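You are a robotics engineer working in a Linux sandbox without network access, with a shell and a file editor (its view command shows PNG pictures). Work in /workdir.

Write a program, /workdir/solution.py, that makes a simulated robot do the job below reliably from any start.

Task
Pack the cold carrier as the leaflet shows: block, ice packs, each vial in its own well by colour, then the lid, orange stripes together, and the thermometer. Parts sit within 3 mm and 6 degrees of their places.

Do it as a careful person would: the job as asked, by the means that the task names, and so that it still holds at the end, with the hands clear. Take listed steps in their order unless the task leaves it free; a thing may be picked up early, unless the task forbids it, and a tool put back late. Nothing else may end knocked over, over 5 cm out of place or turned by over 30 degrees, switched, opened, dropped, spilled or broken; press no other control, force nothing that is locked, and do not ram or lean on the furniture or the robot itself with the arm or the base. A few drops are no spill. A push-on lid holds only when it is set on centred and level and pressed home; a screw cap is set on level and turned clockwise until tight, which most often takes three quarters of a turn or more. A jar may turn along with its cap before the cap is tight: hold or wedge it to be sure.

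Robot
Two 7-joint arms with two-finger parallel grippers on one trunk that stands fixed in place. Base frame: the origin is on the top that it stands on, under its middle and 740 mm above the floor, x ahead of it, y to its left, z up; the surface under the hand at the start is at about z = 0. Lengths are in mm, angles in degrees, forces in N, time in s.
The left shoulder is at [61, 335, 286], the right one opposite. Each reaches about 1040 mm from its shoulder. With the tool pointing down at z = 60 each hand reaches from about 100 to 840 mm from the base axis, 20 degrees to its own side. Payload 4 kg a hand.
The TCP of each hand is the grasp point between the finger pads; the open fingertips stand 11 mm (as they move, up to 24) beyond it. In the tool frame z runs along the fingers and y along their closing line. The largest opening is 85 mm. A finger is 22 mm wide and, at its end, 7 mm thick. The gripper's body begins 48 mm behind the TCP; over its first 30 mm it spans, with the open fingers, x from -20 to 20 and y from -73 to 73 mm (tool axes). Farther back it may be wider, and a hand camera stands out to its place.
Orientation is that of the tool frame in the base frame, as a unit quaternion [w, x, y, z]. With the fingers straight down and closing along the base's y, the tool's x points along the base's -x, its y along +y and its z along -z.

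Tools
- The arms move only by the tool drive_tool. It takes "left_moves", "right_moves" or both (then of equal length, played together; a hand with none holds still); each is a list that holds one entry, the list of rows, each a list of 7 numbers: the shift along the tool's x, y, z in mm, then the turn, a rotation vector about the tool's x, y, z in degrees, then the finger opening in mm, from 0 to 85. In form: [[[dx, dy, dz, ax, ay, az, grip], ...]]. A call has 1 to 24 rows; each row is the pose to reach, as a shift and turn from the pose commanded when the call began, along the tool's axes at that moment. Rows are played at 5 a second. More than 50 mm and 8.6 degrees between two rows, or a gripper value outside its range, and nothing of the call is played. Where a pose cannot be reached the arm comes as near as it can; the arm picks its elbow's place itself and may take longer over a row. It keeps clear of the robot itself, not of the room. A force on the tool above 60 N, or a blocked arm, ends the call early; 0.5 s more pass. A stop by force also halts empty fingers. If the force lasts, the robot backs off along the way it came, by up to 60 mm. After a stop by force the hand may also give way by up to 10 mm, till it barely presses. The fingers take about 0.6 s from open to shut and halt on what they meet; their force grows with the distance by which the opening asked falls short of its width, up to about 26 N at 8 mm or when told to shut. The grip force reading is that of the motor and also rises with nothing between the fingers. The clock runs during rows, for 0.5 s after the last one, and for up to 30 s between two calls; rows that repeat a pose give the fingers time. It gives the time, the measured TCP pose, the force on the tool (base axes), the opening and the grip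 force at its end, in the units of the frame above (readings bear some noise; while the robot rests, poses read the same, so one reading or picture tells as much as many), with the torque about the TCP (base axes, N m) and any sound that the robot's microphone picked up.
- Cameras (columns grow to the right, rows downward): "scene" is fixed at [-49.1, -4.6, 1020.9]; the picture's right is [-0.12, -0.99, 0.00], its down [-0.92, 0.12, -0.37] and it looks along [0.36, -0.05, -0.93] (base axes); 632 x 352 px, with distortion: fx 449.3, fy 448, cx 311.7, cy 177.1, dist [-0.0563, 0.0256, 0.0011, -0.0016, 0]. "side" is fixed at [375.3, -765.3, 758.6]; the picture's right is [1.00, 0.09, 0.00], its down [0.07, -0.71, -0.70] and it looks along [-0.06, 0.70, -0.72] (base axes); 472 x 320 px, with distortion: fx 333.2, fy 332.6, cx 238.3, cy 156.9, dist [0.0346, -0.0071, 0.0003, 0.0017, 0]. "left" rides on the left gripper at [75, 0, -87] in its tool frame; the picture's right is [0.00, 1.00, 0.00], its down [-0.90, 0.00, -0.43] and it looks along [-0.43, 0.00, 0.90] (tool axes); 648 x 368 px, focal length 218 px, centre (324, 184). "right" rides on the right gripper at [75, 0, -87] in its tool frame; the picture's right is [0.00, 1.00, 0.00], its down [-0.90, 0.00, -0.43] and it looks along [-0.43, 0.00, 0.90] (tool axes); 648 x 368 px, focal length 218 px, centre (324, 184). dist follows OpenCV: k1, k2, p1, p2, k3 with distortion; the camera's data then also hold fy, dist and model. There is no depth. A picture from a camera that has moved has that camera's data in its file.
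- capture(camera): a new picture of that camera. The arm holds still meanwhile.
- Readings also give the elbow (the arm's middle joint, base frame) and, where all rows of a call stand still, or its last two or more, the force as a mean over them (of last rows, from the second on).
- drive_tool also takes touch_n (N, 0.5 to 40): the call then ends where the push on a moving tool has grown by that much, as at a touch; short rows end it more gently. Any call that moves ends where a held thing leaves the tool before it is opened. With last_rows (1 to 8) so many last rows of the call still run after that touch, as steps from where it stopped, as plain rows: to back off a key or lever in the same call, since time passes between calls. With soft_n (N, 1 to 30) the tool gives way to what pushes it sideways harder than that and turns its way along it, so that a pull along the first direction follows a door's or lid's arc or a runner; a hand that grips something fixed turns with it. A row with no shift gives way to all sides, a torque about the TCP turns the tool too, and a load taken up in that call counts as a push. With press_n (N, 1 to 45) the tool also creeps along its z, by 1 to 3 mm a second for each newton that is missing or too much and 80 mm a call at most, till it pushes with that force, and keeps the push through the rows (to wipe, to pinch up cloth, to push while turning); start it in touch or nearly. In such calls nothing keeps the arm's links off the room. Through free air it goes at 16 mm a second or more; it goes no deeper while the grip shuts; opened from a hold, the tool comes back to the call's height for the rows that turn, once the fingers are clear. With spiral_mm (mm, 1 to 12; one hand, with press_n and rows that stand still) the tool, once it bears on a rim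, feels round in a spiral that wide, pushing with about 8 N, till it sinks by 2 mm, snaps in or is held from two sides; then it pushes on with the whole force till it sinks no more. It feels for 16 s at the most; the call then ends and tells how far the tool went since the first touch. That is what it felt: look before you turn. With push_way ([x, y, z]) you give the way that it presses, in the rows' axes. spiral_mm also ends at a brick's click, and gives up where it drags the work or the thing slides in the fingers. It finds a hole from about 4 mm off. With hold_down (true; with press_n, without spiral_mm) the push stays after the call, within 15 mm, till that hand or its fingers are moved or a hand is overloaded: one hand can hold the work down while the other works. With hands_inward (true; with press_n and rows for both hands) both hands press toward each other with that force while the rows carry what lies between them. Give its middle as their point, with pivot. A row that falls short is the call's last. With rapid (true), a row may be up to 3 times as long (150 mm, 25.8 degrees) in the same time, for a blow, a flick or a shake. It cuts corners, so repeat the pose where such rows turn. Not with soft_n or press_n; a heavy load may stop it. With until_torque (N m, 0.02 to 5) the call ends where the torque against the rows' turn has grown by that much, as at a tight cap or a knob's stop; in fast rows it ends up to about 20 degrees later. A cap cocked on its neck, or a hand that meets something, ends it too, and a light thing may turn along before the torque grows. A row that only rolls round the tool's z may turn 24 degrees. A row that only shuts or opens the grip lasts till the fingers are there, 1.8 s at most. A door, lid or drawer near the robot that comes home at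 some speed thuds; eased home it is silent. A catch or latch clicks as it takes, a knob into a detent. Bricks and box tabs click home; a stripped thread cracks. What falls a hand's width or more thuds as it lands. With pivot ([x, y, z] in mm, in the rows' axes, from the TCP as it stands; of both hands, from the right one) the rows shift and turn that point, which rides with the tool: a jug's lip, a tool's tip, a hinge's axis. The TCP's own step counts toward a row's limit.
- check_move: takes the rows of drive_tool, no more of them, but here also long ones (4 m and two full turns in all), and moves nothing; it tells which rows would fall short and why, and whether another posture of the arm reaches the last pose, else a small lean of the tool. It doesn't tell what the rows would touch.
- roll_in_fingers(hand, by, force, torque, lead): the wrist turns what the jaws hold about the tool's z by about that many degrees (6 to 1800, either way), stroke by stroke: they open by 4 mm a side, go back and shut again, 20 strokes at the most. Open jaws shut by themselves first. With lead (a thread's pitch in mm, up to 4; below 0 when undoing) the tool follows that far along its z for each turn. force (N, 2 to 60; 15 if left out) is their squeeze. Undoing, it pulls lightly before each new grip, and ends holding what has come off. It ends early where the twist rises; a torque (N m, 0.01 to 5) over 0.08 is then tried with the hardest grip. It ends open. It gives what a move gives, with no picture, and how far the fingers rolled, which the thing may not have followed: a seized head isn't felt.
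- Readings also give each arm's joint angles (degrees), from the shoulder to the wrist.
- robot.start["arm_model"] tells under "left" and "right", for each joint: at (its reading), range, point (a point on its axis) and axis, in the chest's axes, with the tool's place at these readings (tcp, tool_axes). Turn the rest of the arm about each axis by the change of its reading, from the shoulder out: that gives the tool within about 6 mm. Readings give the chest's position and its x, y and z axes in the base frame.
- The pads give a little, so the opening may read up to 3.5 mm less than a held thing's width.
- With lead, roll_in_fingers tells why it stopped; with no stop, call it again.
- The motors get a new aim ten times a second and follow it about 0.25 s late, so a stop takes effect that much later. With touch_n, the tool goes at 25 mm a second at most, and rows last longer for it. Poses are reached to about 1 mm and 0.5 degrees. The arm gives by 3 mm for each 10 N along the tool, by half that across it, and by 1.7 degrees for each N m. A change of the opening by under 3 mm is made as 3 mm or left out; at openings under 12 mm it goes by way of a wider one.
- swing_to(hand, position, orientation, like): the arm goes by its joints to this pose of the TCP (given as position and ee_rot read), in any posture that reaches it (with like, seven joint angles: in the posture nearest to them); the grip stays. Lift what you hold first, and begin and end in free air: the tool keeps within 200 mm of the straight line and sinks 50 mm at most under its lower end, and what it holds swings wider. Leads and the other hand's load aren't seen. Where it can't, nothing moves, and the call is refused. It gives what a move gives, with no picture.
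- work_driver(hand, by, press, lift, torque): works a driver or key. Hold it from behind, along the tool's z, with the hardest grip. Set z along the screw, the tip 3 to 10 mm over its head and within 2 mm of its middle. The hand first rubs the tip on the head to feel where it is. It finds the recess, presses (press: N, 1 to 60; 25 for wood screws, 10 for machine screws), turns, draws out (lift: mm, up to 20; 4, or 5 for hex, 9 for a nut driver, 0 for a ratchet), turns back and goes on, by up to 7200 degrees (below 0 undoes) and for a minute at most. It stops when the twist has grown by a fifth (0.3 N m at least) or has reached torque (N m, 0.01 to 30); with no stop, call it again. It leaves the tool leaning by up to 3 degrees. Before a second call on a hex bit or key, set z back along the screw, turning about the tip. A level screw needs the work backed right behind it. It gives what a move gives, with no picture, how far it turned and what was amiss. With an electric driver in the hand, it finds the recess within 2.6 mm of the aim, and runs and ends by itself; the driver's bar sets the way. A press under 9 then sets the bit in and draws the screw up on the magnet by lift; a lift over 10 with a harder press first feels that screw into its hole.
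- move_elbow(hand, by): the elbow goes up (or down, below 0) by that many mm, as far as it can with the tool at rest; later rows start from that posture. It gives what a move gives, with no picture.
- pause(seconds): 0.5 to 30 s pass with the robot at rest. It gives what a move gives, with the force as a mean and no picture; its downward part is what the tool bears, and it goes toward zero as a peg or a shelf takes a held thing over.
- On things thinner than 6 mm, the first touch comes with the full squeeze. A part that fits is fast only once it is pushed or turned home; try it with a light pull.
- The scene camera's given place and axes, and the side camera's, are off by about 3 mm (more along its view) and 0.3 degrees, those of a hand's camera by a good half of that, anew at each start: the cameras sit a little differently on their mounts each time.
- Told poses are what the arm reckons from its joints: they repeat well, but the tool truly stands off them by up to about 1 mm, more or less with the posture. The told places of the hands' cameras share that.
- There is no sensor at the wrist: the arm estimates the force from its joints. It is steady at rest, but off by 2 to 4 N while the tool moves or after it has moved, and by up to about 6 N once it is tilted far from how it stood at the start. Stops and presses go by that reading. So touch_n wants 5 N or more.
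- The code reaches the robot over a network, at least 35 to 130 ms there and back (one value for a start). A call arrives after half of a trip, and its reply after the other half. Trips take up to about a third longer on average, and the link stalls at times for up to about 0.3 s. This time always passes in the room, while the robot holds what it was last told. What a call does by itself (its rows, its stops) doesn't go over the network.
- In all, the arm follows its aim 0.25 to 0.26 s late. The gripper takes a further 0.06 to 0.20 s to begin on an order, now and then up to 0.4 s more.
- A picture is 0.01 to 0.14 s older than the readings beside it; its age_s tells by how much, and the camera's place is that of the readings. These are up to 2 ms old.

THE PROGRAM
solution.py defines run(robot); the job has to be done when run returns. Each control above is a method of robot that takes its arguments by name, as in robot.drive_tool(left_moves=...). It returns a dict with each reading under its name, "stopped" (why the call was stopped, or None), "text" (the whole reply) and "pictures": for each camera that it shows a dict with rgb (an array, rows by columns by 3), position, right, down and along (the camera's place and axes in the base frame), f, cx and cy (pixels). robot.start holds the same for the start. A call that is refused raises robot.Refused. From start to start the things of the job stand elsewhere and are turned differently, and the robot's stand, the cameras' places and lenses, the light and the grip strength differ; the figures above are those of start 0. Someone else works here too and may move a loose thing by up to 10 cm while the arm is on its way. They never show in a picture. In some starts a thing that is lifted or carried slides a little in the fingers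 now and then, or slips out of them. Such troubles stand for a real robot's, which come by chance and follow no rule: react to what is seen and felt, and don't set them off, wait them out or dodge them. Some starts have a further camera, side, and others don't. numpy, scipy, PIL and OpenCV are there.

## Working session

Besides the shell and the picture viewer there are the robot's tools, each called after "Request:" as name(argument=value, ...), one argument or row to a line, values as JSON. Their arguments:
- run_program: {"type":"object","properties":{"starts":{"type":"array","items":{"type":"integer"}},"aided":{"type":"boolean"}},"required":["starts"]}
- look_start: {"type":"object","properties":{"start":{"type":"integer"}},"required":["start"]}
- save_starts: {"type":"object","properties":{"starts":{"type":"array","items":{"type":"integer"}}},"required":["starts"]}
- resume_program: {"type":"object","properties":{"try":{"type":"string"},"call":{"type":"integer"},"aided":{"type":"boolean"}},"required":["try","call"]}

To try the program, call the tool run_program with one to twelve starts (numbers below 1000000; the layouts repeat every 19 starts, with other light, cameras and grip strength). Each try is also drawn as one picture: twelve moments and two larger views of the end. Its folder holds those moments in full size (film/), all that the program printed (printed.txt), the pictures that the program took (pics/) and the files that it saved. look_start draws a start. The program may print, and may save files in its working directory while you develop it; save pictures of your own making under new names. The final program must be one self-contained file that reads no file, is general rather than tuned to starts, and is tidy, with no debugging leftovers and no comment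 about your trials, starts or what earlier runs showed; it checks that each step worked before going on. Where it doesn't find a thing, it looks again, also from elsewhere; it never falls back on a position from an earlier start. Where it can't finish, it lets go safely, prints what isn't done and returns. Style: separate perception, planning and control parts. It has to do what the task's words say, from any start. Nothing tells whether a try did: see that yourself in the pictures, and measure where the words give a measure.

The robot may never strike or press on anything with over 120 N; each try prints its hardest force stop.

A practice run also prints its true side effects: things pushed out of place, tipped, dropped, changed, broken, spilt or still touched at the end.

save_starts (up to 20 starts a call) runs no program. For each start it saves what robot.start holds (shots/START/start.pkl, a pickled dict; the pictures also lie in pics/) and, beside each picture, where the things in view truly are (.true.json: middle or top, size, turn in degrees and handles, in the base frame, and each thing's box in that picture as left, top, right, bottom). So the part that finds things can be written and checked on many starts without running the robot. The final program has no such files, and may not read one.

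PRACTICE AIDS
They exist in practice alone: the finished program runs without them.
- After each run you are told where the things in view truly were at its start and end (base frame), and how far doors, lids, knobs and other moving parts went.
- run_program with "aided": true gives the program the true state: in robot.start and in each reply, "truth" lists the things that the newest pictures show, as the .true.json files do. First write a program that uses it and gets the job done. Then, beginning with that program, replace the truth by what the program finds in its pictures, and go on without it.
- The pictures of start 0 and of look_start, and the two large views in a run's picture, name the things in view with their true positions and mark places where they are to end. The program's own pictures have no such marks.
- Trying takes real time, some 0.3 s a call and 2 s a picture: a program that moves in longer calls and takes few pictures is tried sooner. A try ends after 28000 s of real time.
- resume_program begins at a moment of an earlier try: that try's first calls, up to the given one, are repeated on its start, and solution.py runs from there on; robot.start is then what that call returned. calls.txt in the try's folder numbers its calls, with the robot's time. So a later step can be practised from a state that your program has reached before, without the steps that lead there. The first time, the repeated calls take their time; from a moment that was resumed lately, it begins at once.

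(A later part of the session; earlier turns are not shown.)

```bash
cd /workdir; cat src/e_planning.py
```

```text
# ======================================================================================
# Planning
# ======================================================================================

SHOULDERS = {"left": np.array([58, 333, 286]), "right": np.array([58, -333, 286])}
UPPER_ARM, FOREARM, HAND_LENGTH = 420.8, 314.4, 309.5
DOWN = np.diag([-1.0, 1, -1, 1])
ROW_SHIFT, ROW_TURN = 44, 7.5
TRAVEL_MARGIN, TRAVEL_HEIGHT = 10, 95
# By how much the fingers may open beyond a thing's width: (cost, gap).
PICK_GAPS, RELEASE_GAPS = ((0, 22), (6, 15), (16, 10)), ((0, 14), (4, 9))
STAND = Thing("stand", Shape([cylinder(100, 0, 125), cylinder(76, 0, 800), Prism(90, 60, 0, 60, 130, x=40)]
                             + [cylinder(104, 0, 340, 60, y) for y in (-330, 330)]), np.eye(4))
WALL = Shape([Prism(40, 1600, 0, 0, 500, x=20)])
IDLE_HAND = Shape([cylinder(220, -20, 360)])


def tool_pose(point, yaw=180, lean=0):
    """The tool pointing down at a point, with its camera on the far side unless turned."""
    return shift(*point) @ turn(z=yaw) @ DOWN @ turn(y=lean)


def raised(pose, by):
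    return shift(z=by) @ pose


def glide(start, goal, long_way=False, spacing=ROW_SHIFT):
    """Poses along the straight line to the goal, turning about the vertical either way round."""
    def lean_and_yaw(pose):
        axis = np.cross([0, 0, -1], pose[:3, 2])
        lean = unit(axis) * np.degrees(np.arctan2(norm(axis), -pose[2, 2]))
        return np.append(lean, heading((turn(*-lean) @ pose @ DOWN)[:, 0]))

    first, way = lean_and_yaw(start), goal[:3, 3] - start[:3, 3]
    change = lean_and_yaw(goal) - first
    change[3] = wrap(change[3]) - long_way * np.copysign(360, wrap(change[3]))
    count = int(np.ceil(max(norm(way) / spacing, (norm(change[:3]) + abs(change[3])) / ROW_TURN, 1)))
    return [shift(*(start[:3, 3] + part * way)) @ turn(*(first + part * change)[:3])
            @ turn(z=first[3] + part * change[3]) @ DOWN for part in np.arange(1, count + 1) / count]


def posture(hand, poses):
    """With the elbow up: the wrist's distance from the shoulder, its bend, and its roll, which
    has its limits at 0 and 360."""
    span = poses[..., :3, 3] - HAND_LENGTH * poses[..., :3, 2] - SHOULDERS[hand]
    distance, outward = norm(span, axis=-1, keepdims=True), unit(span)
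    along = (UPPER_ARM ** 2 - FOREARM ** 2 + distance ** 2) / (2 * distance)
    upward = unit([0, 0, 1] - outward * outward[..., 2:])
    elbow = along * outward + np.sqrt(np.maximum(UPPER_ARM ** 2 - along ** 2, 0)) * upward
    forearm = np.einsum("...ij,...i->...j", poses[..., :3, :3], unit(elbow - span))
    x, y, z = np.moveaxis(forearm, -1, 0)
    bend, roll = np.degrees([np.arccos(np.clip(-z, -1, 1)), np.arctan2(y, x)])
    return distance[..., 0], bend, roll % 360


def sweep(hand, start, goal, height):
    """Poses from start to goal that straighten the hand and carry it round the shoulder."""
    def bearing_radius_roll(pose):
        wrist = (pose[:3, 3] - HAND_LENGTH * pose[:3, 2] - SHOULDERS[hand])[:2]
        return np.clip([heading(wrist), norm(wrist), posture(hand, pose)[2]],
                       [-180, 290, 25], [180, 560, 335])

    stations = [tool_pose((*carry(turn(z=bearing), np.array([radius, 0, 0]))[:2]
                           + SHOULDERS[hand][:2], height), bearing + roll)
                for bearing, radius, roll
                in np.linspace(bearing_radius_roll(start), bearing_radius_roll(goal), 5)]
    return [pose for first, last in itertools.pairwise([start, *stations, goal])
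            for pose in glide(first, last)]


def strain(hand, poses):
    """How awkward each pose is for the arm; infinite where it is out of reach."""
    distance, bend, roll = posture(hand, poses)
    lean = np.degrees(np.arccos(np.clip(-poses[..., 2, 2], -1, 1)))
    twist = np.abs(roll - 180)
    across = -np.sign(SHOULDERS[hand][1]) * poses[..., 1, 3]
    cost = (lean + 0.05 * twist + 0.08 * np.maximum(across, 0) + np.maximum(twist - 125, 0)
            + 0.5 * (np.maximum(290 - distance, 0) + np.maximum(distance - 660, 0))
            + np.maximum(bend - 100, 0) + 2 * np.maximum(30 - bend, 0))
    within = (distance > 255) & (distance < 715) & (bend < 112) & (twist < 158) & (lean < 65)
    return np.where(within, cost, np.inf)


def can_pass(hand, path):
    """Whether the wrist stays in reach and off the limit of its roll along a path."""
    distance, bend, roll = posture(hand, np.array(path))
    return (248 < distance.min() and distance.max() < 725 and bend.max() < 115
            and np.abs(np.diff(roll)).max(initial=0) < 90)


@functools.lru_cache
def hand_balls(opening):
    """Balls in the tool frame that cover the hand, with more margin away from the fingertips."""
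    points = []
    for piece in finger_pieces(opening):
        rim = piece[len(piece) // 2:]
        for first, last in zip(rim, np.roll(rim, 1, axis=0)):
            count = int(norm(last - first) / (4 if len(rim) == 4 else 8)) + 1
            edge = np.linspace(first, last, count, endpoint=False)
            points += [edge * [across, 1, 1] for across in np.linspace(-1, 1, 5)]
    points = np.vstack(points)
    body = np.array([(0, 0, z, 56) for z in range(-115, -330, -35)]
                    + [(82, 0, -98, 36), (62, 0, -140, 42)])
    return (np.vstack([points, body[:, :3]]),
            np.append(0.3 + 0.06 * (fingertip(opening) - points[:, 2]), body[:, 3]))


def clearance(poses, opening, obstacles, load=None):
    """The least gap between the hand, with its load, and the table or an obstacle; and the
    least height above the table."""
    points, radii = hand_balls(round(opening))
    if load:
        points = np.vstack([points, carry(load.pose, load.shape.skin)])
        radii = np.append(radii, np.zeros(len(load.shape.skin)))
    points, radii = carry(np.array(poses), points).reshape(-1, 3), np.tile(radii, len(poses))
    gap = height = (points[:, 2] - radii).min()
    for thing in obstacles:
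        near = np.flatnonzero(norm(points - thing.middle, axis=1) - radii < thing.shape.reach + 25)
        if len(near):
            own = carry(inv(thing.pose), points[near])
            gap = min(gap, *((solid.distance(own) - radii[near]).min() for solid in thing.shape.solids))
    return gap, height


@dataclass(eq=False)
class Grasp:
    pose: np.ndarray  # of the tool, in the thing's frame
    width: float
    cost: float
    askew: np.ndarray = None  # the tool's pose before the closing fingers have turned the thing

    @property
    def approach(self):
        return self.pose if self.askew is None else self.askew

    def skewed(self, axis, angle):
        """The grasp, approached with a turn about an axis through the pinch."""
        pinch = carry(self.pose, np.array([0, 0, fingertip(self.width) - 4]))
        askew = shift(*pinch) @ turn(*angle * axis) @ shift(*-pinch) @ self.pose
        return Grasp(self.pose, self.width, self.cost + 2 * abs(angle), askew)


def pinches(frame, width, leans, beyond, aside=0.0, cost=0.0):
    """Grasps that close along the frame's y and lean about it.

    The frame's origin comes to lie that far behind the fingertips and aside of their middle.
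    """
    return [Grasp(frame @ DOWN @ turn(y=side * lean) @ shift(-side * aside, 0, beyond - fingertip(width))
                  @ turn(z=flip), width, cost)
            for lean in leans for side in ((1, -1) if lean else (1,)) for flip in (0, 180)]


@functools.lru_cache
def grasps_of(shape):
    """All the ways to take a shape. The dear ones are for a thing that has fallen over, or leave
    the camera looking at a round thing end on, which hides how it leans in the fingers."""
    across, lengthwise, sideways = turn(z=90), turn(x=90), turn(y=90)
    if shape is LID:
        sets = [(shift(z=85), 16, (0,), 12), (shift(z=85), 16, (10, 20, 30), 9)]
    elif shape is BLOCK:
        sets = [(shift(z=38), 54, (0,), 8.5), (shift(z=38), 54, (10, 20), 6),
                (shift(36, 0, 30), 54, (45, 90, 135), 8, 0, 60),
                (shift(36, 0, 12), 54, (45, 135), 8, 0, 60), (shift(z=4), 54, (180,), 6, 0, 60),
                *[(shift(0, 16 * side, 21) @ turn(x=-90 * side), 42, (0, 25, 45), 9, 0, 60)
                  for side in (-1, 1)]]
    elif shape is ICE_PACK:
        sets = [(shift(z=58) @ across, 18, (0,), 6.5), (shift(z=58) @ across, 18, (10, 20), 5),
                (shift(z=58) @ across, 18, (20, 30), 2, 0, 5),
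                (shift(0, 19, 59) @ across, 18, (45,), 3, 0, 20),
                (shift(0, 20, 33) @ across, 18, (90,), 6, 0, 30),
                (shift(z=54), 56, (0, 15, 30), 10, 0, 25),
                (shift(z=56), 56, (35, 45, 55), 5, 5.5, 25),
                (shift(z=33) @ sideways, 56, (0,), 5, 0, 30),
                (shift(z=33) @ lengthwise @ sideways, 66, (0,), 5, 0, 40)]
    elif shape is THERMOMETER:
        sets = [(shift(z=43), 32, (0,), 6.5), (shift(z=43), 32, (10,), 5),
                (shift(z=44), 32, (20, 35, 45, 55), 3.2, -3.5),
                (shift(z=39.2), 32, (125, 135, 145), 3.2, 3.5),
                (shift(z=41), 32, (180,), 3.5, 0, 40),
                (shift(10.5, 0, 41.7) @ sideways @ across, 12.5, (0,), 5.5, 0, 30)]
    else:
        sets = [(shift(z=42), 13, (0, 10), 9), (shift(z=43), 13, (20, 30), 7),
                (shift(z=44), 13, (40, 50), 4, 0, 5), (shift(z=44.5), 13, (35, 45, 55), 3.7, 7.3, 10),
                (shift(z=8), 13, (135,), 4, 0, 10), (shift(z=25), 13, (90,), 5, 0, 20),
                (shift(z=44), 13, (90,), 4.5, 0, 30), (shift(z=5), 13, (90,), 4.5, 0, 30),
                *[(shift(z=z), 13, (90 + 45 * side,), 3.7, -7.3 * side, 45)
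                  for z in (12, 25, 38) for side in (-1, 1)],
                *[(shift(z=25) @ lengthwise, 50, (0,), 4.5, aside, 40 + abs(aside))
                  for aside in (-7, 0, 7)],
                *[(shift(z=25) @ lengthwise, 50, (lean,), beyond, aside, 55)
                  for lean, beyond in ((7.5, 3), (15, 1.6)) for aside in (-3.5, -7)]]
    found = {}
    for turned, grasp in itertools.product(symmetries(shape), sum((pinches(*s) for s in sets), [])):
        pose = turned @ grasp.pose
        end_on = shape.round and abs(unit((pose @ CAMERA_MOUNT)[:3, 3] - shape.middle)[2]) > 0.88
        found.setdefault(pose_key(pose), Grasp(pose, grasp.width, grasp.cost + 30 * end_on))
    return list(found.values())


def pose_key(pose):
    return (np.round(pose, 2) + 0.0).tobytes()


def resting_poses(shape, tilts, places):
    """Poses in which a shape rests at one of the places with one of the tilts, facing eight ways."""
    poses = stances(shape, tilts, 2 * np.pi * shape.reach / (1.5 * 7.9))
    return [shift(*place) @ pose for place in places for pose in poses]


@dataclass
class Transfer:
    """A way to bring a thing to a target with one grasp."""
    cost: float
    hand: str
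    grasp: Grasp
    pick: np.ndarray
    opening: float
    place: np.ndarray
    release: float


class Planner:
    """Chooses grasps, viewpoints and routes that keep clear of what the scene holds."""

    def __init__(self, scene):
        self.scene = scene
        self.failures = []    # (hand, tool pose) of what has gone wrong before
        self.dazzled = set()  # the hands whose cameras are overexposed

    def obstacles(self, hand, *left_out):
        wall = Thing("wall", WALL, shift(self.scene.wall()))
        idle = Thing("idle hand", IDLE_HAND, shift(*parking("left" if hand == "right" else "right")[:3, 3]))
        return self.scene.known(*left_out) + [STAND, wall, idle]

    def routes(self, hand, start, goal, opening, load=None):
        """Paths that rise, cross and sink to the goal: straight across, the lowest first, and
        then round the shoulder."""
        obstacles = self.obstacles(hand)
        far = norm(goal[:2, 3] - start[:2, 3]) > 130 or apart(start, goal)[1] > 40

        def crossings():
            for extra in (0, 20, 45, 80, 130):
                height = max(start[2, 3], goal[2, 3]) + extra
                first, last = (raised(pose, height - pose[2, 3]) for pose in (start, goal))
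                for long_way in (False, True):
                    crossing = glide(first, last, long_way)
                    if not far or clearance([first] + crossing, opening, [], load)[1] >= TRAVEL_HEIGHT:
                        yield first, crossing
            for extra, height in itertools.product((45, 0, 90), (230, 310)):
                first, last = (raised(pose, extra * (pose[2, 3] < 250)) for pose in (start, goal))
                yield first, sweep(hand, first, last, height)

        for first, crossing in crossings():
            rise = glide(start, first) + [first] if first[2, 3] > start[2, 3] + 5 else []
            sink = crossing[-1:] + glide(crossing[-1], goal) if crossing[-1][2, 3] > goal[2, 3] + 5 else []
            path = rise + crossing[:-1] + (crossing[-1:] + sink if sink else [goal])
            if (can_pass(hand, [start] + path)
                    and clearance([first] + crossing, opening, obstacles, load)[0] >= TRAVEL_MARGIN):
                yield path

    def in_the_clear(self, hand, pose, opening, load=None):
        """The pose, raised as little as it takes to be clear of everything; None if it can't be."""
        obstacles = self.obstacles(hand)
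        for extra in (0, 15, 30, 50, 75, 105):
            higher = raised(pose, extra)
            if (can_pass(hand, [higher]) and 12 < posture(hand, higher)[2] < 348
                    and clearance([higher], opening, obstacles, load)[0] >= TRAVEL_MARGIN + 3):
                return higher
        return None

    def beside(self, hand, pose, spread, opening, load=None):
        """Viewpoints to the sides of a pose, the most useful first."""
        sideways = unit(pose[:3, 1] * [1, 1, 0])
        options = []
        for side, (cost, across, along) in itertools.product(
                (1, -1), ((0, spread, 0), (90, spread, 60), (90, spread, -60), (180, 0, spread))):
            place = pose[:3, 3] + side * (across * sideways + along * np.cross([0, 0, 1], sideways))
            for twist in (0, 20, -20, 40, -40):
                moved = shift(*place) @ turn(z=twist) @ shift(*-pose[:3, 3]) @ pose
                moved = self.in_the_clear(hand, moved, opening, load)
                if moved is not None and abs(posture(hand, moved)[2] - posture(hand, pose)[2]) < 90:
                    options.append((cost + abs(twist) + moved[2, 3] + min(strain(hand, moved), 100), moved))
                    break
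        return [moved for _, moved in sorted(options, key=lambda option: option[0])]

    def viewpoint(self, hand, point, distance, like=DOWN @ turn(z=180)):
        """A handy pose of the open hand that looks at a point from a distance, turned much like
        another pose; None if there is none."""
        poses = np.array([tool_pose(point, yaw, lean) @ shift(z=-distance)
                          for yaw in range(0, 360, 30) for lean in (0, -20, 20, -35, 35)])
        costs = strain(hand, poses) + 30 * (1 - poses[:, :2, 0] @ unit(like[:2, 0]))
        for index in np.argsort(costs)[:20]:
            pose = self.in_the_clear(hand, poses[index], 85) if costs[index] < np.inf else None
            if pose is not None:
                return pose
        return None

    def _finger_room(self, hand, pose, width, gaps, obstacles):
        """The cost of the tightness round a pose, and how far the fingers may open there."""
        column = [raised(pose, height) for height in (0, 7, 16, 30, 50)]
        if not can_pass(hand, column):
            return np.inf, width
        shut = clearance([pose], width, [])[0]
        shut = shut if shut <= -1 else clearance([pose], width, obstacles[1:])[0]
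        best = np.inf, width
        for narrowness, gap in gaps if shut > -1 else ():
            spare = min(shut, clearance(column, width + gap, obstacles)[0])
            if spare > -1:
                best = min(best, (narrowness + 4 * max(0, 4 - spare) + 30 * max(0, -spare), width + gap))
            if spare >= min(shut, 4):
                break
        if best[0] < np.inf and self.in_the_clear(hand, raised(pose, 25), best[1]) is None:
            return np.inf, width
        again = sum(hand == tried and max(apart(pose, failed)) < 12 for tried, failed in self.failures)
        return best[0] + 25 * again, best[1]

    def transfers(self, tools, thing, targets, grasps=None):
        """Ways to bring a thing to one of the (pose, cost) targets, the best first.

        tools gives the present pose of each hand that may do it. A thing without a pose is in
        the hand already.
        """
        held, grasps = thing.pose is None, grasps or grasps_of(thing.shape)
        poses, approaches = np.array([(grasp.pose, grasp.approach) for grasp in grasps]).swapaxes(0, 1)
        places = np.array([pose for pose, _ in targets])[:, None] @ poses
        hands, costs, picks = list(tools), [], {}
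        for hand in hands:
            picks[hand] = tools[hand][None] if held else thing.pose @ approaches
            now, then, last = (posture(hand, pose)[2] for pose in (tools[hand], picks[hand], places))
            costs.append([grasp.cost for grasp in grasps] + np.array([[cost] for _, cost in targets])
                         + (0 if held else strain(hand, picks[hand])) + strain(hand, places)
                         + 0.06 * np.abs(then - now) + (0.3 if held else 0.03) * np.abs(last - then)
                         + 100 * (hand in self.dazzled))
        costs, rooms, ready = np.array(costs), {}, []

        def room(hand, pose, grasp, thing_pose, gaps):
            key = hand, pose_key(pose), gaps
            if key not in rooms:
                obstacles = [Thing(thing.name, thing.shape, thing_pose)] + self.obstacles(hand, thing)
                rooms[key] = self._finger_room(hand, pose, grasp.width, gaps, obstacles)
            return rooms[key]

        for flat in np.argsort(costs, axis=None)[:np.isfinite(costs).sum()]:
            while ready and ready[0][0] <= costs.flat[flat]:
                yield heapq.heappop(ready)[2]
            which, target, index = np.unravel_index(flat, costs.shape)
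            hand, grasp, place = hands[which], grasps[index], places[target, index]
            pick = picks[hand][index]
            tight, opening = (0, 0) if held else room(hand, pick, grasp, thing.pose, PICK_GAPS)
            if tight < np.inf:
                cramped, release = room(hand, place, grasp, targets[target][0], RELEASE_GAPS)
                cost = costs.flat[flat] + tight + cramped
                if cost < np.inf:
                    heapq.heappush(ready, (cost, flat, Transfer(cost, hand, grasp, pick, opening, place, release)))
        while ready:
            yield heapq.heappop(ready)[2]

    def free_spots(self, thing, near, hands):
        """Flat, empty places, well apart, where the hands can set a thing down; the handiest first.

        The table beyond the left board is not known to be free.
        """
        boards = [other.middle[1] for other in self.scene.known() if other.shape in (BOARD, VIAL_BOARD)]
        places = spots(range(220, 521, 20), range(-500, 501, 20), [0])
        spans = np.array([norm((places - SHOULDERS[hand])[:, :2], axis=1) for hand in hands])
        places = places[((spans > 240) & (spans < 640)).any(axis=0)]
        places[:, 2] = self.scene.ground(places, thing)
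        room = np.minimum(max(boards + [160]) + 140 - places[:, 1], thing.shape.reach + 70)
        for offset in spots((-1, 0, 1), (-1, 0, 1), [0]):
            near_by, beyond = (self.scene.ground(places + offset * distance, thing)
                               for distance in (min(thing.shape.reach + 15, 75), thing.shape.reach + 15))
            room[(np.abs(near_by - places[:, 2]) > 5) | (beyond > places[:, 2] + 5)] = 0
        for hole in self.scene.holes:
            room = np.minimum(room, 2 * norm(places[:, :2] - hole[:2], axis=1))
        for other in self.obstacles("left", thing):
            own = carry(inv(other.pose), places + [0, 0, 10])
            for solid in other.shape.solids:
                if solid is not BOARD.solids[0]:
                    room = np.minimum(room, solid.distance(own))
        room[places[:, 2] > BOARD_TOP + 5] = 0
        merit = room - 0.05 * norm(places[:, :2] - near[:2], axis=1) - 0.1 * np.abs(places[:, 0] - 380)
        chosen = []
        for index in np.argsort(-merit):
            if (not chosen or room[index] > thing.shape.reach + 8) and all(
                    norm(places[index] - place) > 110 for place in chosen):
                chosen.append(places[index])
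        return chosen[:5]

    def ways_out(self, hand, tool, load, width):
        """Ways to set a load down at a free spot: flat if it can be, else as it hangs."""
        thing, grasp = self.scene.things[load.name], Grasp(inv(load.pose), width, 0)
        free = self.free_spots(thing, tool[:3, 3], [hand])
        rests = [(rest @ turned, 0) for rest in resting_poses(thing.shape, thing.shape.steady, free)
                 for turned in symmetries(thing.shape)]
        yield from itertools.islice(self.transfers({hand: tool}, thing, rests, [grasp]), 0, 12, 4)
        for spot, yaw in itertools.product(free, (180, 90, -90)):
            place = tool_pose(spot, yaw)
            place = raised(place, spot[2] - clearance([place], width, [], load)[1])
            if strain(hand, place) < np.inf:
                yield Transfer(0, hand, grasp, tool, width, place, width + 20)

    def open_grasps(self, hands, thing):
        """The grasps for which there is room, with those that come askew of a fallen thing."""
        obstacles = {hand: [thing] + self.obstacles(hand, thing) for hand in hands}
        angles = (0, 12, -12, 24, -24) if tilt(thing.pose) > 45 else (0,)
        grasps = [grasp.skewed(thing.pose[2, :3], angle) for grasp in grasps_of(thing.shape)
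                  if thing.pose[2] @ grasp.pose[:, 2] < -0.4 for angle in angles]
        return [grasp for grasp in grasps if any(
            self._finger_room(hand, thing.pose @ grasp.approach, grasp.width, PICK_GAPS,
                              obstacles[hand])[0] < np.inf for hand in hands)]

    def detours(self, tools, thing, targets):
        """Ways to lay a thing down afresh at a free spot, if possible so that the next grasp can
        bring it to a target."""
        grasps, stops = self.open_grasps(tools, thing), []
        if not grasps:
            return iter(())
        free = self.free_spots(thing, thing.middle, tools)
        for rank, tilts in enumerate(thing.shape.steady):
            for rest in resting_poses(thing.shape, [tilts], free):
                thing.pose, before = rest, thing.pose
                onward = next(self.transfers(tools, thing, targets), None)
                thing.pose = before
                stops += [(rest @ turned, onward.cost if onward else 500 + 200 * rank)
                          for turned in symmetries(thing.shape)]
        return self.transfers(tools, thing, stops, grasps)


def parking(hand):
    return tool_pose((330, np.copysign(560, SHOULDERS[hand][1]), 320))
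```

```bash
cd /workdir; cat src/f_control.py src/g_job.py
```

```text
# ======================================================================================
# Control
# ======================================================================================


EASY_POSTURE = [0, 5, 0, 95, 0, 80, 0]


class Mishap(Exception):
    """An attempt has gone wrong; the step can be tried again."""


class Unfinished(Exception):
    """The job can't be finished."""


class Arm:
    """One arm with its gripper and its camera, driven in the base frame."""

    def __init__(self, robot, hand):
        self.robot, self.hand = robot, hand
        self.reading = robot.start
        self.bias = np.zeros(3)  # of the position that is read, against that of the camera
        self.lens = np.eye(4)    # the camera's true pose in its told frame
        self.aim = self.pose     # the pose that the present command stands for
        self.order = 85          # the opening that is asked for
        self.load = None         # the thing in the fingers, with its pose in the tool's frame
        self.grasp = None

    @property
    def pose(self):
        w, x, y, z = self.reading[f"{self.hand}_ee_rot"]
        pose = shift(*(self.reading[f"{self.hand}_position"] - self.bias))
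        pose[:3, :3] = Rotation.from_quat([x, y, z, w]).as_matrix()
        return pose

    @property
    def width(self):
        return self.reading[f"{self.hand}_gripper_width"]

    @property
    def opening(self):
        return self.grasp.width if self.load else min(self.order, 85)

    def _rows(self, poses):
        rows, turned = [], np.zeros(3)
        for step in inv(self.aim) @ np.array(poses):
            short = rotation_vector(step)
            turned = min(short, short - 360 * unit(short), key=lambda vector: norm(vector - turned))
            rows.append([*step[:3, 3].tolist(), *turned.tolist(), float(min(self.order, 85))])
        return {f"{self.hand}_moves": [rows]}

    def _drive(self, poses, **options):
        """Plays one call; tells whether the tool has come to its last pose."""
        try:
            self.reading = self.robot.drive_tool(**self._rows(poses), **options)
        except self.robot.Refused as refusal:
            raise Mishap(f"a move was refused: {refusal}") from refusal
        distance, angle = apart(self.pose, poses[-1])
        arrived = not self.reading["stopped"] and distance < 6 and angle < 4 and "press_n" not in options
        miss = inv(poses[-1]) @ self.pose
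        self.aim = (poses[-1] @ shift(*0.65 * miss[:3, 3]) @ turn(*0.4 * rotation_vector(miss))
                    if arrived else self.pose)
        if self.load and abs(self.width - self.grasp.width) > 5:
            raise Mishap(f"the {self.load.name} has slipped")
        return arrived

    def can_follow(self, path):
        rows = path[::-1][::len(path) // 24 + 1][::-1]
        try:
            return "fall short" not in self.robot.check_move(**self._rows(rows))["text"]
        except self.robot.Refused:
            return False

    def follow(self, path):
        path = path + path[-1:]
        for first in range(0, len(path), 23):
            if not self._drive(path[first:first + 23]):
                raise Mishap(f"the {self.hand} arm was stopped on its way")

    def swing(self, pose):
        """Goes by the joints to a pose high over the table, into a posture with the elbow up."""
        x, y, z, w = Rotation.from_matrix(pose[:3, :3]).as_quat().tolist()
        try:
            self.reading = self.robot.swing_to(hand=self.hand, position=pose[:3, 3].tolist(),
                                               orientation=[w, x, y, z], like=EASY_POSTURE)
        except self.robot.Refused as refusal:
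            raise Mishap(f"a swing was refused: {refusal}") from refusal
        self.aim = self.pose

    def rise(self, height):
        self._drive(glide(self.aim, raised(self.aim, height), spacing=20) + [raised(self.aim, height)])

    def lower(self, pose, force, stops=()):
        """Sinks to a pose unless it touches something first; tells whether it did.

        At the heights given as stops it halts, which lets it take out its error.
        """
        for height in (*stops, 0):
            goal = raised(pose, height)
            if height == 0 or goal[2, 3] < self.aim[2, 3] - 3:
                path = glide(self.aim, goal, spacing=max(3.0, apart(self.aim, goal)[0] / 22))
                self._drive(path + path[-1:], touch_n=force)
                if self.reading["stopped"]:
                    return True
        return False

    def press(self, force, **options):
        """Pushes straight down; the push stays till the tool is moved."""
        self._drive([self.aim] * 6, press_n=force, push_way=(-self.aim[2, :3]).tolist(), **options)

    def grip(self, opening):
        self.order = opening
        self._drive([self.aim])

    def take_picture(self):
        """A picture, the camera's told pose and the tool's pose."""
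        picture = self.robot.capture(camera=self.hand)["pictures"][self.hand]
        told = shift(*picture["position"])
        axes = np.column_stack([picture["right"], picture["down"], picture["along"]])
        told[:3, :3] = Rotation.from_matrix(axes).as_matrix()
        tool = told @ inv(CAMERA_MOUNT)
        self.bias += 0.3 * (self.pose - tool)[:3, 3]
        return picture, told, tool

    def look(self):
        picture, told, tool = self.take_picture()
        return View(picture, told @ self.lens, self.width), tool


SURVEY = {"right": ((300, -260), (300, -40), (480, -40), (480, -260), (480, -480), (300, -480)),
          "left": ((300, 300), (300, 120), (480, 120), (480, 300), (480, 480), (300, 480))}
ATTEMPTS = 9
BACK_OFF = 50
HOPS = np.array([(3.5, 0), (-3.5, 0), (7, 0), (-7, 0), (0, 2), (0, -2)])  # across, along the pinch


class Packer:
    """Carries out the leaflet's steps, looking before and after each."""

    def __init__(self, robot):
        self.arms = {hand: Arm(robot, hand) for hand in SHOULDERS}
        self.scene = Scene()
        self.planner = Planner(self.scene)
        self.attempts = collections.Counter()

    def pack(self):
        self.first_survey()
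        while self.undone():
            thing = self.scene.things[self.undone()[0]]
            self.attempts[thing] += 1
            if self.attempts[thing] > ATTEMPTS:
                raise Unfinished(f"the {thing.name} won't go in")
            try:
                self.carry_out(thing)
            except Mishap as mishap:
                print(f"Trying again: {mishap}.")
                self.recover()

    def undone(self):
        if self.scene.things["base"].pose is None:
            return list(STEPS)
        return [name for name in STEPS if not self.scene.is_done(name)]

    # Moving about

    def travel(self, arm, goal):
        """Takes the first planned route that the arm can follow; tells if there was one."""
        routes = self.planner.routes(arm.hand, arm.aim, goal, arm.opening, arm.load)
        for path in itertools.islice(routes, 8):
            if len(path) < 4 or arm.can_follow(path):
                arm.follow(path)
                return True
        return False

    def straighten(self, arm):
        """Brings the arm into the posture that the planner reckons with."""
        home = tool_pose((380, SHOULDERS[arm.hand][1], 350))
        if not self.travel(arm, home):
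            arm.rise(max(0, home[2, 3] - arm.aim[2, 3]))
        arm.swing(home)

    def move(self, arm, goal):
        if not self.travel(arm, goal):
            self.straighten(arm)
            if not self.travel(arm, goal):
                self.planner.failures.append((arm.hand, goal))
                raise Mishap(f"the {arm.hand} hand has no way to {goal[:3, 3].round()}")

    def park(self, arm):
        if max(apart(arm.aim, parking(arm.hand))) > 10:
            self.move(arm, parking(arm.hand))

    def use(self, hand):
        """The arm of that hand, with the other one out of its way."""
        for arm in self.arms.values():
            if arm.hand != hand:
                self.park(arm)
        return self.arms[hand]

    # Looking

    def first_survey(self):
        """Calibrates the hand cameras on the open fingers and finds everything on the table."""
        views = []
        for hand, points in SURVEY.items():
            arm, shots = self.use(hand), []
            self.straighten(arm)
            for point in points:
                self.move(arm, tool_pose((*point, 300)))
                shots.append(arm.take_picture())
            arm.lens = calibrate([picture for picture, _, _ in shots])
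            views += [View(picture, told @ arm.lens, 85) for picture, told, _ in shots]
            if np.mean([view.glare.mean() for view in views[-len(shots):]]) > 0.2:
                self.planner.dazzled.add(hand)
        if len(self.planner.dazzled) == 1:
            points = np.array([(*point, 0) for point in SURVEY[min(self.planner.dazzled)][:4]])
            views += self.look_over(points, 300)
        self.scene.find_missing(views)

    def look_from(self, arm, poses):
        """The views, each with the tool's pose, from those of the poses that can be reached."""
        seen = []
        for pose in poses:
            if next(self.planner.routes(arm.hand, arm.aim, pose, arm.opening, arm.load), None):
                self.move(arm, pose)
                seen.append(arm.look())
        if not seen:
            raise Mishap("there is no place to look from")
        return seen

    def look_over(self, points, distance):
        """Views of points on the table. Each hand takes its side, or all if they lie together;
        a dazzled one takes only what the other can't reach."""
        sides = points[:, 1] if np.ptp(points[:, 1]) > 300 else np.full(len(points), points[:, 1].mean())
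        sides = sides - sum(SHOULDERS[hand][1] for hand in self.planner.dazzled)
        views = []
        for hand, own in (("right", points[sides <= 0]), ("left", points[sides > 0])):
            poses = [self.planner.viewpoint(hand, point, distance) for point in own]
            poses = [pose for pose in poses if pose is not None]
            if poses:
                arm = self.use(hand)
                arm.order = 85
                views += [view for view, _ in self.look_from(arm, poses)]
        return views

    def seek(self, thing):
        """Looks for a lost thing round its last place, then all over the table."""
        rounds = [(spots((300, 480), range(-480, 481, 192), [0]), 300, TABLE),
                  (spots((200, 360, 520), range(-480, 481, 160), [0]), 190, TABLE)]
        if thing.last_place is not None:
            ring = thing.last_place * [1, 1, 0] + [(-55, -70, 0), (55, -70, 0), (55, 70, 0), (-55, 70, 0)]
            rounds.insert(0, (ring, 190, around(thing.last_place, 170)))
        for points, distance, area in rounds:
            views = self.look_over(points[np.argsort(points[:, 1], kind="stable")], distance)
            if self.scene.find(thing, views, area):
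                self.scene.review(views, thing)
                return
        if not thing.refuted:
            raise Unfinished(f"the {thing.name} is not to be found")
        thing.refuted.clear()
        raise Mishap(f"the {thing.name} has been overlooked")

    def close_viewpoints(self, arm, thing, holding):
        """Two poses to look at a thing from, the first if possible right behind one that holds it."""
        distance = 140 if thing.doubtful else 70
        hover = None
        if tilt(holding) > 158:
            hover = self.planner.in_the_clear(arm.hand, holding @ shift(z=-distance), arm.opening)
        if hover is None:
            hover = self.planner.viewpoint(arm.hand, thing.middle, distance + 25, holding)
        if hover is None:
            self.planner.failures.append((arm.hand, holding))
            raise Mishap(f"there is no room to look at the {thing.name}")
        return [hover] + self.planner.beside(arm.hand, hover, 70, arm.opening)[:1]

    def inspect(self, arm, thing, pick):
        """Measures a thing from nearby, and ends near the pose to pick it."""
        views = [view for view, _ in self.look_from(arm, self.close_viewpoints(arm, thing, pick)[::-1])]
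        if not self.scene.find(thing, views, around(thing.middle, 115), [thing.pose]):
            self.scene.refute(thing)
            raise Mishap(f"the {thing.name} is not where it was")
        self.scene.review(views, thing)

    # The steps

    def targets(self, thing):
        """The poses in which a part counts as seated, each with how much less it is wanted."""
        seat = self.scene.seat(thing.name)
        return [(seat @ turned, 60 * (thing.turn_known and index > 0))
                for index, turned in enumerate(symmetries(thing.shape))]

    def plan(self, thing, hands):
        """The best transfer, and whether it ends in the seat rather than at a stop on the way."""
        tools = {hand: self.arms[hand].aim for hand in hands}
        if self.scene.is_seated(thing.name):
            return next(self.planner.transfers(tools, thing, self.targets(thing)[:1]), None), True
        direct = next(self.planner.transfers(tools, thing, self.targets(thing)), None)
        if direct and direct.cost < 260:
            return direct, True
        detour = next(self.planner.detours(tools, thing, self.targets(thing)), None)
        return (direct, True) if direct and not (detour and detour.cost < direct.cost + 80) else (detour, False)

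    def carry_out(self, thing):
        for needed in (self.scene.things["base"], thing):
            if needed.pose is None:
                self.seek(needed)
        for _ in range(4):
            transfer, direct = self.plan(thing, self.arms)
            if transfer is None:
                thing.doubtful |= self.attempts[thing] > 1
                self.scene.refute(thing)
                raise Mishap(f"the {thing.name} can't be taken where it seems to be")
            arm, expected, from_afar = self.use(transfer.hand), thing.middle, thing.doubtful
            arm.order = transfer.opening
            self.inspect(arm, thing, transfer.pick)
            if self.scene.is_done(thing.name):
                return
            if norm(thing.middle - expected) < 20 and (thing.doubtful or not from_afar):
                transfer, direct = self.plan(thing, [arm.hand])
                if transfer is not None:
                    break
        else:
            raise Mishap(f"the {thing.name} doesn't stay where it is seen")
        in_its_hole = self.scene.is_seated(thing.name)
        self.pick(arm, thing, transfer)
        if in_its_hole:
            arm.follow(next(path for path in (glide(arm.aim, transfer.place, way) for way in (False, True))
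                            if can_pass(arm.hand, path)))
            arm.follow([transfer.place])
            self.let_go(arm, transfer.release)
        elif direct:
            self.insert(arm, thing)
        else:
            return self.set_down(arm, transfer)
        self.verify(arm, thing)

    def pick(self, arm, thing, transfer):
        arm.order = transfer.opening
        above = self.planner.in_the_clear(arm.hand, raised(transfer.pick, 25), arm.opening)
        self.planner.failures.append((arm.hand, transfer.pick))
        if above is None:
            raise Mishap(f"there is no room over the {thing.name}")
        self.move(arm, above)
        if arm.lower(transfer.pick, 9, stops=(12,)):
            if arm.pose[2, 3] > transfer.pick[2, 3] + 3:
                raise Mishap(f"the fingers met something on the way to the {thing.name}")
            arm.rise(1)
        arm.grip(0)
        if abs(arm.width - transfer.grasp.width) > 4:
            if thing.doubtful:
                self.scene.refute(thing)
            arm.grip(transfer.opening)
            raise Mishap(f"the fingers didn't close on the {thing.name}")
        self.planner.failures.pop()
        off = (inv(arm.pose) @ transfer.pick)[:3, 3] * [1, 0, 1]
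        arm.load = Thing(thing.name, thing.shape, shift(*off) @ inv(transfer.grasp.pose))
        arm.grasp = transfer.grasp
        self.scene.lose(thing)

    def placing(self, arm, targets):
        """The best way to bring the thing in the fingers to one of the targets; where the fingers
        lack room, a little short of it."""
        grasp = Grasp(inv(arm.load.pose), arm.grasp.width, 0)
        thing = self.scene.things[arm.load.name]
        if thing.shape is not LID:
            targets = targets + [(raised(pose, 4), cost + 150) for pose, cost in targets]
        transfer = next(self.planner.transfers({arm.hand: arm.aim}, thing, targets, [grasp]), None)
        if transfer is None:
            raise Mishap(f"the {thing.name} can't be put in the way it is held")
        return transfer

    def line_up(self, arm, thing):
        """Measures the load and the carrier from over the seat; gives the transfer that is left."""
        step, height = STEPS[thing.name], 25
        spread = 55 + 2 * np.abs(carry(arm.load.pose, thing.shape.skin)[:, 1]).max()
        for _ in range(4):
            place = self.placing(arm, self.targets(thing)).place
            hover = self.planner.in_the_clear(arm.hand, raised(place, step.depth + height), arm.opening, arm.load)
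            if hover is None:
                raise Mishap("there is no room over the carrier")
            sides = self.planner.beside(arm.hand, hover, spread, arm.opening, arm.load)
            seen = self.look_from(arm, sides[:2] + [hover])
            close = [view.from_tool(tool) for view, tool in seen[-2:]]
            held = measure_load(arm.load, close, arm.width, -arm.aim[2, :3])
            if held is None and self.attempts[thing] == 1:
                raise Mishap(f"the {thing.name} hangs in the fingers in an unknown way")
            held = arm.load.pose if held is None else held
            dial = read_dial(held, close) if thing.shape is THERMOMETER else None
            if dial is not None:
                held[:3, :3], thing.turn_known = dial[:3, :3], True
            arm.load.pose = held
            views = [view.past(Thing(thing.name, thing.shape, tool @ held)) for view, tool in seen]
            if not self.scene.follow_carrier(views):
                height += 70
                continue
            if step.support == "block":
                self.scene.refine_block(views)
            transfer = self.placing(arm, self.targets(thing))
            if max(apart(transfer.place, place)) < (20 if height == 25 else 4):
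                return transfer
            height = 25
        raise Mishap("the carrier is not to be seen")

    def insert(self, arm, thing):
        depth = STEPS[thing.name].depth
        for _ in range(3):
            transfer = self.line_up(arm, thing)
            if self.feel_in(arm, transfer.place, depth):
                if thing.shape is LID:
                    arm.press(20)
                    arm.press(4)
                return self.let_go(arm, transfer.release)
            arm.rise(depth + 30 + transfer.place[2, 3] - arm.pose[2, 3])
        raise Mishap(f"the {thing.name} doesn't find its hole")

    def feel_in(self, arm, place, depth):
        """Lowers the load into its hole; tells whether it has come to bear deep in it.

        A round thing would swivel in the fingers if it were dragged, so it hops in search of its
        hole; the others slide round in a spiral.
        """
        def height():
            return arm.pose[2, 3] - place[2, 3]

        if not arm.lower(raised(place, -10), 7, stops=(depth + 23, depth + 14)):
            return False
        if arm.load.shape.round:
            for hop in HOPS:
                if depth - 10 < height() < depth + 10:
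                    aside = shift(*hop @ np.array([np.cross(place[:3, 1], [0, 0, 1]), place[:3, 1]]))
                    arm.follow([raised(arm.aim, 8), aside @ raised(place, height() + 8)])
                    if not arm.lower(aside @ raised(place, -10), 7):
                        return False
            if 2.5 < height() < depth - 10:
                arm.press(12)
        elif 2.5 < height() < depth + 10:
            arm.press(12)
            if height() > max(2.5, depth - 15):
                arm.press(12, spiral_mm=4)
        return height() < max(4, depth - 13) and norm((arm.pose - place)[:2, 3]) < 9

    def set_down(self, arm, transfer):
        above = self.planner.in_the_clear(arm.hand, raised(transfer.place, 30), arm.opening, arm.load)
        if above is None:
            self.planner.failures.append((arm.hand, transfer.place))
            raise Mishap(f"there is no room to set the {arm.load.name} down")
        self.move(arm, above)
        arm.lower(raised(transfer.place, -40), 6)
        self.let_go(arm, transfer.release)

    def let_go(self, arm, opening):
        load, arm.load = arm.load, None
        self.scene.things[load.name].pose = arm.pose @ load.pose
        arm.grip(opening)
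        arm.rise(BACK_OFF)

    def verify(self, arm, thing):
        """Looks whether a part has stayed where it was let go."""
        arm.order, thing.doubtful = 60, False
        poses = self.close_viewpoints(arm, thing, raised(arm.aim, -BACK_OFF))
        views = [view for view, _ in self.look_from(arm, poses)]
        if thing.shape is not LID:
            self.scene.follow_carrier(views)
        if not (self.scene.find(thing, views, None, [thing.pose]) and self.scene.is_seated(thing.name)
                or self.scene.find(thing, views, around(thing.middle, 115), [thing.pose])):
            self.scene.lose(thing)

    # Mishaps

    def recover(self):
        """Brings the hands into a safe state: empty, and clear of everything."""
        for arm in self.arms.values():
            for attempt in range(6):
                try:
                    self.clear_hand(arm, attempt)
                    break
                except Mishap as mishap:
                    print(f"While putting things right, {mishap}.")
            else:
                raise Unfinished(f"the {arm.hand} hand can't be cleared")

    def clear_hand(self, arm, attempt):
        if arm.load and arm.width < 2:
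            thing = self.scene.things[arm.load.name]
            thing.last_place, arm.load = carry(arm.pose @ arm.load.pose, thing.shape.middle), None
        if arm.load:
            arm.grasp = Grasp(arm.grasp.pose, arm.width, 0)
        if arm.pose[2, 3] < 200:
            arm.rise(60)
        if arm.load:
            ways = list(self.planner.ways_out(arm.hand, arm.aim, arm.load, arm.grasp.width))
            if not ways:
                raise Mishap(f"there is no place for the {arm.load.name}")
            self.set_down(arm, ways[attempt % len(ways)])

    def leave(self):
        """Lets go safely of whatever is still held, and takes the hands away."""
        for arm in self.arms.values():
            with contextlib.suppress(Mishap):
                if arm.load:
                    arm.lower(raised(arm.aim, -arm.aim[2, 3]), 6)
                    self.let_go(arm, arm.width + 14)
            with contextlib.suppress(Mishap):
                self.park(arm)


def run(robot):
    packer = Packer(robot)
    try:
        packer.pack()
        print("The carrier is packed.")
    except (Mishap, Unfinished) as trouble:
        print(f"Stopped: {trouble}. Not done: {', '.join(packer.undone())}.")
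    packer.leave()
```

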